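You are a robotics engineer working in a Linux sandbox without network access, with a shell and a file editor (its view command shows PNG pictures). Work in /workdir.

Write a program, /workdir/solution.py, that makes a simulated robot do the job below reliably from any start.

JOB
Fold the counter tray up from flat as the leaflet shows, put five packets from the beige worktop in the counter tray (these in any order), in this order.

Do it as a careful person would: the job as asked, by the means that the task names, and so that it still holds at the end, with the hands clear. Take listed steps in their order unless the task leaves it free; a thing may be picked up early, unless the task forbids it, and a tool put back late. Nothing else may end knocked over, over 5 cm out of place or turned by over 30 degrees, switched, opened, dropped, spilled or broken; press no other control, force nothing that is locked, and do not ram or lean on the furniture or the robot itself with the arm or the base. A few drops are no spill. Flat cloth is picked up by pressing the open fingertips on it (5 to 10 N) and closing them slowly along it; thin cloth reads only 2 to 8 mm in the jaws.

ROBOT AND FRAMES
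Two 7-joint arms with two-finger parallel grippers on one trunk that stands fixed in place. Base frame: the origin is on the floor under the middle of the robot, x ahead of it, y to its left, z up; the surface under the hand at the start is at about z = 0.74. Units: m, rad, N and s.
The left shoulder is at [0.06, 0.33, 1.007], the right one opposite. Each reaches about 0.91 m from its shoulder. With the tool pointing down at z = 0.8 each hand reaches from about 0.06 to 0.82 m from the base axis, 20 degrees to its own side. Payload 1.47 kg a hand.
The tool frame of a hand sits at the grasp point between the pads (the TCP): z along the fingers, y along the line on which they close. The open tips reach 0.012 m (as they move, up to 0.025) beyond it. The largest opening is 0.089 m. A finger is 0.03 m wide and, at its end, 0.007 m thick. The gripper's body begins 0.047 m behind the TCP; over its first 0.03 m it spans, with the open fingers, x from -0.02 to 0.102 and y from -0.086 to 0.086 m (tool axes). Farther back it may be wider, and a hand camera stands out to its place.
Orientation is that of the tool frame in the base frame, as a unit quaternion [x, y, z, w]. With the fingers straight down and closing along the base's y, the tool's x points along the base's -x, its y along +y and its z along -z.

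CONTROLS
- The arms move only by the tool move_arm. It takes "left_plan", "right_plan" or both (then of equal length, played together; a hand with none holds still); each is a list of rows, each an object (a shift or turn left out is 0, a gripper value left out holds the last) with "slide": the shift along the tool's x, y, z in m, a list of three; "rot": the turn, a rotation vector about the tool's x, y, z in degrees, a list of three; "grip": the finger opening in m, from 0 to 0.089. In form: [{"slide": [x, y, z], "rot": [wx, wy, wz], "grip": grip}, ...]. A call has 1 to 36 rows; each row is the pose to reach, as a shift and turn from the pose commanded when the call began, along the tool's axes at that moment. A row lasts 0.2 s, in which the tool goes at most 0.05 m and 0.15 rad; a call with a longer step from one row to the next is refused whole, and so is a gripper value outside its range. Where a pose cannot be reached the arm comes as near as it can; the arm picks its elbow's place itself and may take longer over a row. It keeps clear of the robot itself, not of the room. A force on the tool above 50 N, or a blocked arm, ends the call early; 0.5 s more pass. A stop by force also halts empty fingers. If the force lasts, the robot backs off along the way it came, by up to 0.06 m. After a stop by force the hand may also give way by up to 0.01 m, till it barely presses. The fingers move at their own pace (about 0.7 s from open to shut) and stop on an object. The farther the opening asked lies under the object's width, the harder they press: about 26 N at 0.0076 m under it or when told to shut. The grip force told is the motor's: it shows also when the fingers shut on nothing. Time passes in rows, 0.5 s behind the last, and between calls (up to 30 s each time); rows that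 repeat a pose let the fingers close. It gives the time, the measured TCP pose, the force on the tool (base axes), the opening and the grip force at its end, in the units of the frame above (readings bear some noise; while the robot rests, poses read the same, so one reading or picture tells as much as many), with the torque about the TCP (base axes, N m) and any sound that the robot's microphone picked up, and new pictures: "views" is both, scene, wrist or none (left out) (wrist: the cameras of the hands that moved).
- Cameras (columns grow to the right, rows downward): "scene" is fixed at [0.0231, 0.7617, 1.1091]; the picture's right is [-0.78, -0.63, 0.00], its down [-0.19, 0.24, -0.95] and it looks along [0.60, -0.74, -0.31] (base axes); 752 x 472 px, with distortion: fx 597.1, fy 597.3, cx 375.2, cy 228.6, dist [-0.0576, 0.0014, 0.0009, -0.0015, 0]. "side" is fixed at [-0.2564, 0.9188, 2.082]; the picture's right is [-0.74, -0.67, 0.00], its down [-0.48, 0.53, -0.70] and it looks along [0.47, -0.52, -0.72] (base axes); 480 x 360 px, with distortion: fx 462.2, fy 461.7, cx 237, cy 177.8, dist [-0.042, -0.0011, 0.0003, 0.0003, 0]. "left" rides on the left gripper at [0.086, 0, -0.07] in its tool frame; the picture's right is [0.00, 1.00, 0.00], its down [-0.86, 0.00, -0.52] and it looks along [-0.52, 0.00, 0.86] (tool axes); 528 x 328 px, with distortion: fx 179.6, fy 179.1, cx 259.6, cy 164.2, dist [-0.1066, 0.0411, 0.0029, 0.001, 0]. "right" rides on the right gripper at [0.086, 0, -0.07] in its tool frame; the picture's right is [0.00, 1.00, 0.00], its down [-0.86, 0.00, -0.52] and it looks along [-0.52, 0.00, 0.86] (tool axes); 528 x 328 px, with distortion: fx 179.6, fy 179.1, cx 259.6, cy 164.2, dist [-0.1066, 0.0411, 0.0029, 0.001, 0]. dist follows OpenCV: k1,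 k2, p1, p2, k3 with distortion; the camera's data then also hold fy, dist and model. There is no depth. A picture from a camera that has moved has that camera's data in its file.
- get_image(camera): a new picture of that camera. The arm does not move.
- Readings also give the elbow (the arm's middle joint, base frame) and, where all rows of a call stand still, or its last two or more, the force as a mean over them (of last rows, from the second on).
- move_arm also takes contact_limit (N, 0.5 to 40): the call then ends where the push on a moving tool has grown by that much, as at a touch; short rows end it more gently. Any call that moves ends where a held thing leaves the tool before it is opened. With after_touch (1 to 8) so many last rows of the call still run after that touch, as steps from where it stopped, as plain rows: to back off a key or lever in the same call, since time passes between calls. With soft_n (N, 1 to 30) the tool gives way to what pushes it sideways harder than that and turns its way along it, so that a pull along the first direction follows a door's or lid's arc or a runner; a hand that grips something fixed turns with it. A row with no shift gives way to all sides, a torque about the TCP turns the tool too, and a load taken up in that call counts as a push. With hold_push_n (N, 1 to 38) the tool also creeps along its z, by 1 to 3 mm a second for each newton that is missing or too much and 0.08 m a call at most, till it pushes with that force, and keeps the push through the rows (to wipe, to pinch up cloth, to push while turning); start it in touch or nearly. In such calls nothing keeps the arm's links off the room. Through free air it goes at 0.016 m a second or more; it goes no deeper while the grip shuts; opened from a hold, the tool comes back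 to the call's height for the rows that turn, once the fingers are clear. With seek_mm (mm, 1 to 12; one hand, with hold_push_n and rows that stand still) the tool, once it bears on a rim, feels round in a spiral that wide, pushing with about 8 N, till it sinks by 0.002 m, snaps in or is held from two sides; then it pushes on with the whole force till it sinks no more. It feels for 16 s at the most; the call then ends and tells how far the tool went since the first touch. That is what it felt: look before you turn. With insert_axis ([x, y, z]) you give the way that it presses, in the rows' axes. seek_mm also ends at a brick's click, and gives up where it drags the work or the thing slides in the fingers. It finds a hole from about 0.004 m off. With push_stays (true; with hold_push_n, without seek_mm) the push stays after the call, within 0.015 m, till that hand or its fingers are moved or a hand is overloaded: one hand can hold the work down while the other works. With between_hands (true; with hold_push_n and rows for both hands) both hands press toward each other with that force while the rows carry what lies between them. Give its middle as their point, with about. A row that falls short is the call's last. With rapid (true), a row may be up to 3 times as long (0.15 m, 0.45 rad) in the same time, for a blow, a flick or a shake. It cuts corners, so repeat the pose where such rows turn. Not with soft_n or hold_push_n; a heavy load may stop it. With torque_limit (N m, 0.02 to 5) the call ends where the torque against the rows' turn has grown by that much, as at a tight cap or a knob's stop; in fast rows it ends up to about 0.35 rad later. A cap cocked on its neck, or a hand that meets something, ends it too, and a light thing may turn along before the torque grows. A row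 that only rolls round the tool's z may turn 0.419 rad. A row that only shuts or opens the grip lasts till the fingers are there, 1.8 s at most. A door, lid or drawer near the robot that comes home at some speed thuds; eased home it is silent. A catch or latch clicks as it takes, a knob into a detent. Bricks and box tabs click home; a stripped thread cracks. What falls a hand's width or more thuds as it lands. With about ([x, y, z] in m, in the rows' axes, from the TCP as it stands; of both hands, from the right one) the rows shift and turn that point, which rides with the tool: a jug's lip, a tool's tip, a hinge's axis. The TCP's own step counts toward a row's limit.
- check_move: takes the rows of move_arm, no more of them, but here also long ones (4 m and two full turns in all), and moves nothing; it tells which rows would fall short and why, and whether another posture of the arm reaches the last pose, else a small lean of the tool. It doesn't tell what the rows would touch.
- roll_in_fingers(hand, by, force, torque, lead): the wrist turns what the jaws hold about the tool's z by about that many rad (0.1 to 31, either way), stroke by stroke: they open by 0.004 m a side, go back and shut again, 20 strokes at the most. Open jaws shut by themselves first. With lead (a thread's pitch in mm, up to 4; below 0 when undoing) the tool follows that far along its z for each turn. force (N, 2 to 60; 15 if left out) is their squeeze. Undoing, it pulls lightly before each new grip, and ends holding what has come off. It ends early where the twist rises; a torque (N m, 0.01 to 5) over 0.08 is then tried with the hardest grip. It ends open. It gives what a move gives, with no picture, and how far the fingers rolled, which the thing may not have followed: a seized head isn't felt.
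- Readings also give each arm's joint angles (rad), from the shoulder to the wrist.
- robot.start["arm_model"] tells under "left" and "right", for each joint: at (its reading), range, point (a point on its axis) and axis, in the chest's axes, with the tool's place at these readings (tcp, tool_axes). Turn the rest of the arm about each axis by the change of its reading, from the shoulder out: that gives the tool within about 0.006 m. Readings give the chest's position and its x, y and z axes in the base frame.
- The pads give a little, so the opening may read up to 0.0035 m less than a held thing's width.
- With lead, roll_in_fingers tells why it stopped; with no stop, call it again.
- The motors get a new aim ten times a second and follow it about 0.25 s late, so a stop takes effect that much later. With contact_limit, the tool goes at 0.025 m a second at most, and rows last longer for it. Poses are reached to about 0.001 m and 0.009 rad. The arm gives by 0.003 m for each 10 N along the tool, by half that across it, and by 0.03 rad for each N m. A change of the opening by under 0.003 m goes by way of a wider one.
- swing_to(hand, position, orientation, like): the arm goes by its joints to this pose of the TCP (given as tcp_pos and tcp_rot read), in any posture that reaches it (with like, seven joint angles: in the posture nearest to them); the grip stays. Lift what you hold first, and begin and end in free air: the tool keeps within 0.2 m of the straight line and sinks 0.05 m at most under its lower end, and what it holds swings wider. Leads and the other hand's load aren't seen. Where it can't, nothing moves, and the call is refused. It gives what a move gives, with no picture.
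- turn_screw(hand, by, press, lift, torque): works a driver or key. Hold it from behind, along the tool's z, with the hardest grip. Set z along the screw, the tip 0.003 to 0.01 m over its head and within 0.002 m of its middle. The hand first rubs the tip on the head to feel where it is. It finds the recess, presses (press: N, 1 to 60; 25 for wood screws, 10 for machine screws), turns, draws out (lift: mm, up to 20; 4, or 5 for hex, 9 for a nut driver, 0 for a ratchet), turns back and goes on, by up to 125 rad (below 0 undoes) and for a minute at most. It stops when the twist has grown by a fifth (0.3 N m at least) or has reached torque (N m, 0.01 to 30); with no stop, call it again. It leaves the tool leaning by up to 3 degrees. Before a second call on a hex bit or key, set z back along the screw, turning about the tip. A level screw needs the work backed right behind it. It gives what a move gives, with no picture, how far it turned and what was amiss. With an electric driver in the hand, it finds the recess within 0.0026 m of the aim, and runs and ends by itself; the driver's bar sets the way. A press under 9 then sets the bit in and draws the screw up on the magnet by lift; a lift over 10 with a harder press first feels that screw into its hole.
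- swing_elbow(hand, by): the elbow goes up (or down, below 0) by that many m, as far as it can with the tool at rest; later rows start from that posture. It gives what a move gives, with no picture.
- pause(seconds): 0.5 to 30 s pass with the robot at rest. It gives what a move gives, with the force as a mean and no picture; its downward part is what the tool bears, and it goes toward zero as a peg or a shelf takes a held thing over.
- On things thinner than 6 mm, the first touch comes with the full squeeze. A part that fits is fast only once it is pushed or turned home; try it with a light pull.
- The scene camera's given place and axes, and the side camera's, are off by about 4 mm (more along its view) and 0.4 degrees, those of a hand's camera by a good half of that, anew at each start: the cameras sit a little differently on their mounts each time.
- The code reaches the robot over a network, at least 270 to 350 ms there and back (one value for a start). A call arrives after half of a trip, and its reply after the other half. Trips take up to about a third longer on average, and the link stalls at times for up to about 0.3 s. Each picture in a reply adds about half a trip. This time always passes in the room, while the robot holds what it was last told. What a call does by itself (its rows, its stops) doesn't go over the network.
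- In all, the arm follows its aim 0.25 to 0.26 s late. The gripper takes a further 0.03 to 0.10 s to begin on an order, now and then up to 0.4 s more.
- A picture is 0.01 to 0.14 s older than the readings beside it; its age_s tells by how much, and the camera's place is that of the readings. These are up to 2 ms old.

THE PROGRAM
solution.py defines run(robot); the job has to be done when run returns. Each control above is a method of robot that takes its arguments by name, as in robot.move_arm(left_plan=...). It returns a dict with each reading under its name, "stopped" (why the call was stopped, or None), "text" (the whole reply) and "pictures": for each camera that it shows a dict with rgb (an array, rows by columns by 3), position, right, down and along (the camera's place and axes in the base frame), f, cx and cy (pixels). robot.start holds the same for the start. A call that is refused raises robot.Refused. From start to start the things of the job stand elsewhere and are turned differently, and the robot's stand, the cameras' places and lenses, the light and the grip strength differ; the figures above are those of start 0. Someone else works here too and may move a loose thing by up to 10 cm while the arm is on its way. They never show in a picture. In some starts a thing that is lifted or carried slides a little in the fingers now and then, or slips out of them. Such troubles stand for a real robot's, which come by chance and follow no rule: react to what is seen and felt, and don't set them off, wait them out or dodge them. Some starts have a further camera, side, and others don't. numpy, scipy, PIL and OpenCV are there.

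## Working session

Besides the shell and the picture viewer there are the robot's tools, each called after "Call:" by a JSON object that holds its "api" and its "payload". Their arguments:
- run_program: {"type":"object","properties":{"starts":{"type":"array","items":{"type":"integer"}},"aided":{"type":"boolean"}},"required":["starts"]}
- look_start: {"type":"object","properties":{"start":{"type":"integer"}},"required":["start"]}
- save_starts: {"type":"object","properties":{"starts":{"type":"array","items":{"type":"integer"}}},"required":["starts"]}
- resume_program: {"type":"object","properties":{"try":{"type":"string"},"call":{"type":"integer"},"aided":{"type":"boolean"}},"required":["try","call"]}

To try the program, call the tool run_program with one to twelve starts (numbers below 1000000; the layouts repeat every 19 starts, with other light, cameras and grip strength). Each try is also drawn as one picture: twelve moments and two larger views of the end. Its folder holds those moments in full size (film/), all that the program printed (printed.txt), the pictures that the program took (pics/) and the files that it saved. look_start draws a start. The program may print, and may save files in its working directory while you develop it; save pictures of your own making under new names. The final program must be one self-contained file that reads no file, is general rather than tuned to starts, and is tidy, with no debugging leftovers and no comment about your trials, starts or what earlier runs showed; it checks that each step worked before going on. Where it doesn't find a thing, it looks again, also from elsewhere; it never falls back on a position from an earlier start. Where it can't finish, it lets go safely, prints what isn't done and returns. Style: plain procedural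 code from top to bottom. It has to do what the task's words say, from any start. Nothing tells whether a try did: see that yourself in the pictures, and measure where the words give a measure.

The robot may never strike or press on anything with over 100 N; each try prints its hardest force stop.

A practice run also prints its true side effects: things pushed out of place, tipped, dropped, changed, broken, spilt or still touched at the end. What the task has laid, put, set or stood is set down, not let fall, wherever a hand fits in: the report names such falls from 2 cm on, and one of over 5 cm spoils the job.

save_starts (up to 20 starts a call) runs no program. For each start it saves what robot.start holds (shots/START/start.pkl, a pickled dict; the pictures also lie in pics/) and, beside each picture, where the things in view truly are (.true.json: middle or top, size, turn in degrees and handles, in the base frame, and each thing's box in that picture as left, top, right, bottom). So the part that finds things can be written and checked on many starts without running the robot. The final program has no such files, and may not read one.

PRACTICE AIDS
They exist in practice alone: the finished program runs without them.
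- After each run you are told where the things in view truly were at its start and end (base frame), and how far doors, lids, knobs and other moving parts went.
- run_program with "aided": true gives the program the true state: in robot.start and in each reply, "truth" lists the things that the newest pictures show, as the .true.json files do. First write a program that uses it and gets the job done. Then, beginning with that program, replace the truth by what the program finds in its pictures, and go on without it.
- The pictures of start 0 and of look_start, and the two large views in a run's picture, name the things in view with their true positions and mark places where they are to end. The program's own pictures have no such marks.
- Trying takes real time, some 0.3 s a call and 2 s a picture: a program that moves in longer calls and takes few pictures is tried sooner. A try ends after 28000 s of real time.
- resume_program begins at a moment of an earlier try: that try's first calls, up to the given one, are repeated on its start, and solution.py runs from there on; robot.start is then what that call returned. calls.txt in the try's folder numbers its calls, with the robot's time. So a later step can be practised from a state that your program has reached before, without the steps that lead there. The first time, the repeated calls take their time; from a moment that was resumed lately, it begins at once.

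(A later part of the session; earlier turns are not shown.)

```bash
cd /workdir; sed -n 930,1380p solution.py
```

```text
            normal = end * sin + out * cos
            point = crease + (end * cos - out * sin) * 0.04 + UP * 0.018
            point = point + normal * (0.015 * abs(sin) + 0.009 * abs(cos) + CARD / 2 + gap)
            return braced(hand, tips_at(point, pointing_down(end)), normal * push, point)

        travel({hand: raised(on_ear(start, gap=0.012), 0.06)})
        lower({hand: on_ear(start, gap=0.012)})
        move({hand: [on_ear(angle, 2) for angle in np.linspace(start, top, 14)]})
        wait(5)
        move({hand: [on_ear(angle) for angle in np.linspace(top, 72, 6)] + [raised(on_ear(72), 0.085)]})
        state["folds"]["ear", side, SIDE[hand]] = 86.0
    locate_tray(ears)
    if min(state["folds"][ear] for ear in ears) < 45:
        raise Failed("an ear did not stay in")


def end_pose(hand, at, lean=0, push=(0, 0), **fingers):
    return pad_pose(hand, *at_ends(hand)[:2], at, lean, push, **fingers)


def roll_end(hand):
    """Raise the hand's end flap and roll it over the ears. The inner finger takes it over from the outer one."""
    def on_flap(outer, inner, lean, **fingers):
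        outer, inner = max(outer, flap_angles(hand)[0]), max(inner, sum(flap_angles(hand)[1:]))
        edge = flap_line(outer, inner / 2, inner / 2)[3] - (farther * (1 - outer / 90), 0)
        return end_pose(hand, *on_panel(edge, outer + inner, lean, np.interp(outer, (2, 20), (0.017, 0.012)), 5), **fingers)

    outside, height = at_ends(hand)[2] + 0.009, max(flap_line(*flap_angles(hand))[3, 1] - 0.017, 0.002)
    travel({hand: end_pose(hand, (outside, height + 0.06), 8)})
    lower({hand: end_pose(hand, (outside, height + 0.004), 8)})
    move({hand: [end_pose(hand, (outside, height), 8)]}, 0.004)
    for farther in np.linspace(0, 0.006, 5):
        move({hand: [on_flap(*ROLL[0])]}, 0.004)
        if force_on(hand) @ at_ends(hand)[0] > 3:
            break
    move({hand: [on_flap(*stage) for stage in ROLL[1:]]}, 0.006)
    if force_on(hand) @ unit(at_ends(hand)[0] + UP) < 1:
        raise Failed("the pad lost the end flap")
    move({hand: [on_flap(*ROLL[-1], opening=opening) for opening in np.linspace(0.05, 0, 10)]})
    move({hand: [on_flap(*ROLL[-1][:2], 15, opening=opening, finger=-1) for opening in np.linspace(0.004, 0.058, 10)]})


def astride(hand, gap, height, spare=0.0, lean=0):
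    """The pose with a finger on each side of the end wall: the inner one that gap from it, the outer one that spare."""
    opening = (gap + 0.01 + spare) / np.cos(np.radians(lean))
    return end_pose(hand, (HALF_LENGTH - 0.0085 - gap, height), lean, opening=opening, finger=-1)


def pinch_end(hand):
    """Tuck the flap in and shut the fingers on the end wall. The other hand lets go, so that the tray can follow."""
    move({hand: [astride(hand, *stage) for stage in TUCK]}, 0.004)
    move({OTHER[hand]: [raised(opened(measured(OTHER[hand]), 0), height) for height in (0.005, 0.08)]})
    poses = [astride(hand, *stage) for stage in PINCH]
    move({hand: poses + [opened(poses[-1], 0)] * 2}, 0.004)
    for _ in range(5):
        if measured(hand)[2] > 4 * CARD:
            wait(2)
    if not 2 * CARD < measured(hand)[2] <= 4 * CARD:
        raise Failed("the end wall did not close between the fingers")


def draw_end(hand):
    """Grip the end wall higher up and draw its inner half down, till the tabs click into the slots."""
    clicks, high = state["clicks"], astride(hand, 0, 0.015)
    for _ in range(3):
        move({hand: [opened(measured(hand), 0.018)] * 2 + [opened(high, 0.018)]}, 0.005)
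        move({hand: [opened(high, 0.004)] * 2 + [braced(hand, opened(raised(high, -0.008), 0.004), UP * 15)] * 4}, 0.002)
        move({hand: [opened(raised(high, -0.005), 0.004)]})
        if state["clicks"] > clicks:
            break
    free = opened(state["aim"][hand], 0.03 if state["clicks"] > clicks else 0.089)
    move({hand: [free] * 2})
    move({hand: [raised(free, 0.08)]})


def press_end(hand):
    """Press on the top of the end wall with the shut fingertips, so that its tabs go home."""
    c, u, v = axes(state["tray"])
    top = tips_at(c + u * SIDE[hand] * (HALF_LENGTH - 0.006) + UP * 0.056, pointing_down(v))
    travel({hand: raised(top, 0.03)})
    move({hand: [raised(top, 0.03)] * 3 + [raised(top, 0.008)]})
    with contextlib.suppress(Failed):
        move({hand: [top, braced(hand, top, UP * 20)]}, 0.003)
        if force_on(hand)[2] > 4:
            move({hand: [state["aim"][hand]] * 12}, hold_push_n=26)
    move({hand: [top, raised(top, 0.03)]}, 0.01)


def gather_end(hand):
    """Push a flap that has sprung open upright with the outer finger, and bring the inner one over it."""
    poses = [end_pose(hand, (out, up), lean, opening=opening) for out, up, lean, opening in GATHER]
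    travel({hand: raised(poses[0], 0.08)})
    lower({hand: poses[0]})
    move({hand: poses[1:]}, 0.006)


def fold_end(hand):
    """One hand holds the floor down. The other rolls its end over and locks it: each of the two tabs has to click."""
    end, clicks = SIDE[hand], state["clicks"]
    if not any(flap_angles(hand)):
        pry(hand, at_ends, 0, END_PRY)
        believe_flap(end, PRIED)
        locate_tray()
    if not is_locked(end):
        hold_tray(OTHER[hand])
        try:
            if is_rolled(hand):
                gather_end(hand)
            else:
                roll_end(hand)
            pinch_end(hand)
            draw_end(hand)
            press_end(hand)
        except Failed:
            move({hand: [opened(measured(hand), 0.089)] * 2})
            raise
        finally:
            state["tabs"][end] += state["clicks"] - clicks
            believe_flap(end, LOCKED if is_locked(end) else SPRUNG)
    if not is_locked(end):
        raise Failed("the tabs did not click")
    state["folds"].update({("ear", side, end): 90.0 for side in (1, -1)})
    pressed, u, _ = axes(state["tray"])
    locate_tray()
    if abs((axes(state["tray"])[0] - pressed) @ u) > 0.004:
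        press_end(hand)
        locate_tray()


# ---------------------------------------------------------------- packets, and room to work

GRASP_HEIGHT, GRASP_OPENING, SQUEEZE, CARRY = 0.031, 0.062, 0.030, 0.105
FINGER_BOX = ((0.015, PACKET_WIDTH / 2 + 0.012),)
# Packets lie crosswise in the tray and in a zigzag, which leaves room for the fingers: places from its middle.
ZIGZAG = np.array([(0.028 * (-1) ** abs(i), 0.048 * i, np.pi / 2) for i in range(-2, 3)])


def box_points(box):
    return place_grid((0, 0, 0), (*box, 0), (box[0] / 3, box[1] / 3, 1))


def hand_for(place):
    return "left" if place[1] > state["tray"][1] else "right"


def grasp_at(hand, place, heading=-45):
    """The pose that closes across a packet, with the camera nearest that heading. Far off, the wrist leans back."""
    c, u, _ = axes(place)
    camera = min((u, -u), key=lambda way: abs(heading_of(hand, pointing_down(way)) - heading))
    home = (SHOULDER * (1, SIDE[hand], 1) - c) * (1, 1, 0)
    for lean in range(0, 36, 5):
        pose = c + UP * GRASP_HEIGHT, leaning(home, lean) @ pointing_down(camera), GRASP_OPENING
        if stretch(hand, raised(pose, CRUISE - GRASP_HEIGHT)) < REACH:
            break
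    lowest = np.abs(pose[1][2]) @ (0.015, GRASP_OPENING / 2 + 0.007, tip_length(GRASP_OPENING))
    return raised(pose, max(lowest + 0.003 - GRASP_HEIGHT, 0))


def is_far(place):
    return grasp_at(hand_for(place), place)[1][2, 2] > -0.99


def by_its_ends(place):
    """Whether a packet lies so near a wall or another packet that the fingers have more room at its ends."""
    walls = [(HALF_LENGTH - 0.004, HALF_WIDTH)]
    outside = np.sign(clearance(state["tray"], axes(place)[0], walls))
    others = [other for other in state["packets"] + state["inside"] if np.linalg.norm((other - place)[:2]) > 0.025]

    def finger_room(*box):
        points = in_base(place, box_points(box))
        return min([(outside * clearance(state["tray"], points, walls)).min() - 0.012]
                   + [clearance(other, points, PACKET_BOX).min() + 0.008 for other in others])

    return finger_room(0.015, 0.039) < min(0, finger_room(0.052, 0.015) - 0.004)


def holding(hand):
    return hand in state["taken"] and measured(hand)[2] > SQUEEZE and state["reply"][hand + "_gripper_force"] > 3


def find_again(hand, place):
    """Look at a packet on the worktop from right above it."""
    for _ in range(4):
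        travel({hand: raised(grasp_at(hand, place), CRUISE - GRASP_HEIGHT)})
        views = look([hand])
        found = find_packets(views, place[:2], (0.025, 0.025), 1)
        if not found:
            break
        shift, place = np.linalg.norm((found[0] - place)[:2]), found[0]
        if shift < 0.015:
            return place
    raise Failed("a packet was not where it had been seen")


def pick(hand, place):
    """Grip the packet at that place. Gives the pose that does."""
    grasp = opened(grasp_at(hand, place + (0, 0, np.pi / 2)), 0.089) if by_its_ends(place) else grasp_at(hand, place)
    travel({hand: raised(grasp, 0.06)})
    lower({hand: grasp})
    move({hand: [opened(grasp, SQUEEZE)] * 2})
    state["taken"] = {hand: grasp}
    if not holding(hand):
        raise Failed("the fingers closed on no packet")
    return grasp


def set_down(hand, goal, slack=0.018):
    """Carry the held packet to the goal, lower it till it bears on something, and let go."""
    goal = opened(goal, SQUEEZE)
    travel({hand: raised(goal, CARRY - GRASP_HEIGHT)}, CARRY)
    if holding(hand):
        move({hand: [raised(goal, -0.005)]}, 0.005, contact_limit=3)
    if not holding(hand):
        raise Failed("a packet slipped out of the fingers")
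    if measured(hand)[0][2] > goal[0][2] + slack:
        raise Failed("a packet met something on its way down")
    release = opened(measured(hand), min(measured(hand)[2] + 0.0095, 0.089))
    move({hand: [release] * 2})
    state["taken"] = {}
    move({hand: [raised(release, CRUISE - GRASP_HEIGHT)]}, 0.02)


def in_the_way(packet, places):
    """Whether a packet lies where the blank slides through these places, or where the hands fold it at the last."""
    hull = packet_parts([packet])[0]
    return clearance(places[-1], hull, WORKSPACE).min() < 0 or any(clearance(place, hull, BLANK + FLANKS).min() < 0.008 for place in places)


def park(index, places):
    """Move a packet to the nearest free spot within easy reach that is out of the tray's way."""
    packet = state["packets"][index]
    hand = hand_for(packet)
    spots = place_grid(packet, (0.3, 0.3, 0), (0.015, 0.015, 1))
    good = (room("to_edge", spots) > 0.06) & (room("to_back", spots) > 0.08) & (spots[:, 1] * SIDE[hand] > 0.05)
    good &= np.hypot(spots[:, 0] - SHOULDER[0], np.abs(spots[:, 1]) - SHOULDER[1]) < REACH - 0.04
    for other in state["packets"][:index] + state["packets"][index + 1:]:
        good &= np.linalg.norm((spots - other)[:, :2], axis=1) > 0.095
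    spots = sorted(spots[good], key=lambda spot: np.linalg.norm(spot - packet))
    nudges = [(0.015 * a, 0.015 * b, 0) for a, b in CORNERS]
    spot = next((spot for spot in spots if not any(in_the_way(spot + nudge, places) for nudge in nudges)), None)
    if spot is None:
        raise Failed("there was no free spot for a packet")
    packet = find_again(hand, packet)
    grasp = pick(hand, packet)
    set_down(hand, (grasp[0] + np.r_[(spot - packet)[:2], 0], *grasp[1:]))
    state["packets"][index] = np.r_[spot[:2], packet[2]]
    travel({hand: lookout(hand)})


def shortfall(places, back):
    """By how much each place misses what the next folds need, with that hand at the far wall: at most 0 is good."""
    def at(*points):
        return in_base(places, [(u, v, 0) for u, v in points])[..., :2]

    def overreach(hand, u, v):
        return np.hypot(np.linalg.norm(at((u * SIDE[hand], v))[:, 0] - SHOULDER[:2] * (1, SIDE[hand]), axis=1), 0.1) - REACH

    if min(state["folds"]["wall", side] for side in (1, -1)) < 60:
        borne = at((0, -0.145), (0.153, -0.09), (-0.153, -0.09), (0.285, 0), (-0.285, 0))
        arm = at((0, 0.13))[:, 0] - SHOULDER[:2] * (1, SIDE[back])
        past_other_arm = (places[:, 2] - np.arctan2(arm[:, 1], arm[:, 0])) * SIDE[back]
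        needs = [overreach(back, 0.018, 0.168), 0.22 * (0.545 - past_other_arm), 0.45 - places[:, 0]]
    else:
        borne = at((0.153, -0.105), (-0.153, -0.105), (0.285, -0.02), (-0.285, -0.02))
        needs = [overreach(hand, 0.16, 0.13) for hand in HANDS] + [0.43 - places[:, 0]]
    tall = at(*[(u, 0.129) for u in np.linspace(-0.22, 0.22, 7)], (0.26, 0.07), (-0.26, 0.07))
    return np.max(needs + [0.005 - room("to_edge", borne).min(axis=1), 0.06 - room("to_back", tall).min(axis=1),
                           np.abs(places[:, 1]) - 0.15, 0.2 * (np.abs(places[:, 2]) - 0.45)], axis=0)


def working_place():
    """The nearest place where the tray can be folded, and the hand for its far wall there."""
    for hand in HANDS:
        if shortfall(state["tray"][None], hand)[0] + state["margin"] <= 0:
            return state["tray"], hand
    places = place_grid((0.55, 0, 0), (0.12, 0.15, 0.45), (0.005, 0.01, 0.025))
    effort = np.linalg.norm((places - state["tray"]) * (1, 1, 0.25), axis=1)
    cost = np.array([effort + 20 * np.maximum(shortfall(places, hand) + state["margin"] + 0.015, 0) for hand in HANDS])
    hand, best = np.unravel_index(np.argmin(cost), cost.shape)
    return places[best], HANDS[hand]


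def slide_tray(goal):
    """Take the card lightly between two pads at its ends and slide it to the goal."""
    for lean in range(0, 25, 4):
        if max(stretch(hand, end_pose(hand, (at_ends(hand)[2], 0), 4.5, side=-lean)) for hand in HANDS) < REACH - 0.01:
            break
    pose = flank(at_ends, dict.fromkeys(HANDS, -lean))
    move({hand: [pose(hand, 0.008, 0, (0, 1)), pose(hand, 0, 0, (5, 1))] for hand in HANDS}, 0.004)
    for state["tray"] in np.linspace(state["tray"], goal, 4)[1:]:
        move({hand: [pose(hand, 0, 0.0005, (5, 0))] for hand in HANDS}, 0.008)
    move({hand: [pose(hand, 0.008, 0.001), pose(hand, 0.008, 0.07)] for hand in HANDS})
    locate_tray()


def make_room():
    """Bring the tray to where both hands can fold it, with no packet in the way."""
    for _ in range(3):
        goal, state["back"] = working_place()
        places = np.linspace(state["tray"], goal, 8)
        for index, packet in enumerate(state["packets"]):
            if in_the_way(packet, places):
                park(index, places)
        locate_tray()
        if np.linalg.norm((goal - state["tray"]) * (1, 1, 0.25)) < 0.012:
            return
        slide_tray(goal)


def from_tray(slot):
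    """A place that is given from the tray's middle, in the base frame."""
    return np.r_[in_base(state["tray"], [(slot[1], slot[0], 0)])[0, :2], state["tray"][2] + slot[2]]


def plan_slots():
    """Places from the tray's middle, from right to left, for the packets that are not yet in it, and how crowded they are."""
    count = PACKET_COUNT - len(state["inside"])
    spots = place_grid((0, 0, 0), (0.028, 0.096, 0), (0.007, 0.008, 1))
    slots = np.vstack([spots, spots + (0, 0, np.pi / 2)])
    places = np.array([from_tray(slot) for slot in slots])
    points = in_base(places, np.vstack([box_points(box) for box in PACKET_BOX + FINGER_BOX]))

    def overlap(place, boxes):
        return np.maximum(0.002 - clearance(place, points, boxes), 0).sum(axis=1)

    def cost(plan):
        return alone[plan].sum() + np.triu(paired[plan][:, plan], 1).sum()

    alone = 0.01 * np.linalg.norm((slots[:, None] - ZIGZAG) * (1, 1, 0.01), axis=2).min(axis=1)
    alone += sum(overlap(place, PACKET_BOX) for place in state["inside"])
    paired = np.array([overlap(place, PACKET_BOX + FINGER_BOX) for place in places])
    paired = (paired + paired.T) / 2
    plans = [list(np.argsort(alone)[:count])] + np.random.default_rng(0).integers(len(slots), size=(300, count)).tolist()
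    for plan in plans:
        for _ in range(4 * count):
            plan.pop(0)
            plan.append(np.argmin(alone + paired[plan].sum(axis=0)))
    plan = min(plans, key=cost)
    return sorted(slots[plan], key=lambda slot: slot[1]), cost(plan)


def straighten():
    """Take the packet that lies most askew in the tray to a place where it leaves room for the rest."""
    askew = [min(np.linalg.norm((from_tray(slot) - packet)[:2]) for slot in ZIGZAG) for packet in state["inside"]]
    packet = state["inside"].pop(np.argmax(askew))
    goal = min((from_tray(slot) for slot in plan_slots()[0]), key=lambda place: np.linalg.norm((place - packet)[:2]))
    hand = hand_for(packet)
    travel({OTHER[hand]: lookout(OTHER[hand], 0.19, 0.26)})
    turned = np.pi / 2 * by_its_ends(packet)
    pick(hand, packet)
    set_down(hand, grasp_at(hand, goal + (0, 0, turned)))
    state["inside"].append(goal)


def stow(hand, packet, slot):
    """Put a packet in the tray."""
    travel({OTHER[hand]: lookout(OTHER[hand], 0.19, 0.26)})
    packet = find_again(hand, packet)
    if by_its_ends(packet):
        raise Failed("there was no room to grip a packet")
    pick(hand, packet)
    travel({hand: opened(raised(grasp_at(hand, from_tray(slot)), CARRY - GRASP_HEIGHT + CARD), SQUEEZE)}, CARRY)
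    if holding(hand):
        confirm_tray(HANDS)
    set_down(hand, raised(grasp_at(hand, from_tray(slot)), CARD))


def fill_tray():
    """Stow the packets from the tray's middle outward, so that none is carried over another, and count them."""
    for index, packet in enumerate(state["packets"]):
        if is_far(packet) or by_its_ends(packet):
            park(index, [state["tray"]])
    if state["packets"] and plan_slots()[1] > 0.05:
        straighten()
    slots = plan_slots()[0] if state["packets"] else []
    state["packets"].sort(key=lambda packet: abs(packet[1] - state["tray"][1]))
    while state["packets"]:
        hand = hand_for(state["packets"][0])
        count = sum(hand_for(packet) == hand for packet in state["packets"])
        stow(hand, state["packets"][0], slots.pop(count - 1 if hand == "right" else -count))
        state["packets"].pop(0)
    locate_tray()
    look_inside()
    if len(state["inside"]) < PACKET_COUNT:
        raise Failed(f"only {len(state['inside'])} packets were seen in the tray")


# ---------------------------------------------------------------- the job

def begin(robot):
    folds = {("wall", side): 0.0 for side in (1, -1)}
    folds.update({("ear", side, end): 0.0 for side in (1, -1) for end in (1, -1)})
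    folds.update({(crease, end): 0.0 for crease in FLAP for end in (1, -1)})
    state.update(robot=robot, reply=robot.start, table=0.74, mount={hand: np.zeros(6) for hand in HANDS},
                 beige={}, folds=folds, packets=[], inside=[], taken={}, clicks=0, tabs={1: 0, -1: 0}, margin=0.0)
    state["aim"] = {hand: measured(hand) for hand in HANDS}


def let_go():
    """Ease every push, put a held packet back where it lay, and lift both hands clear."""
    for hand in HANDS:
        with contextlib.suppress(Failed):
            position, rotation, opening = measured(hand)
            if np.linalg.norm(force_on(hand)) > 4:
                move({hand: [(position + unit(force_on(hand)) * 0.004, rotation, state["aim"][hand][2])]})
            if holding(hand):
                set_down(hand, state["taken"][hand], CARRY)
            elif opening > CARD and state["reply"][hand + "_gripper_force"] > 3:
                move({hand: [opened(state["aim"][hand], opening + 0.015)] * 2})
    state["taken"] = {}
    for hand in HANDS:
        with contextlib.suppress(Failed):
            move({hand: [raised(state["aim"][hand], max(state["table"] + CRUISE - measured(hand)[0][2], 0))]}, 0.02)


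def persist(step, arguments, tries):
    """Do a step. Where it fails, let go, look at everything anew, clear the way and try again."""
    for attempt in range(tries):
        try:
            if attempt and step is not survey:
                take_stock()
            if attempt and step not in (survey, make_room, fill_tray):
                make_room()
            return step(*arguments)
        except Failed:
            let_go()
            if attempt == tries - 1:
                raise


def run(robot):
    begin(robot)
    steps = (("find the tray", survey, (), 1),
             ("make room", make_room, (), 6),
             ("fold the long walls up", fold_walls, (), 6),
             ("bring the ends within reach", make_room, (), 6),
             ("fold the left ears in", fold_ears, ("left",), 6),
             ("fold the right ears in", fold_ears, ("right",), 6),
             ("roll the left end over and lock it", fold_end, ("left",), 6),
             ("roll the right end over and lock it", fold_end, ("right",), 6),
             ("put five packets in the tray", fill_tray, (), 12))
    for i, (_, step, arguments, tries) in enumerate(steps):
        try:
            persist(step, arguments, tries)
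        except Failed as failure:
            print(f"Stopped: {failure}. Not done: {'; '.join(left[0] for left in steps[i:])}.")
            return
    with contextlib.suppress(Failed):
        travel({hand: lookout(hand, 0.25, 0.26) for hand in HANDS})
    print("The tray is folded and locked, and five packets lie in it.")
```

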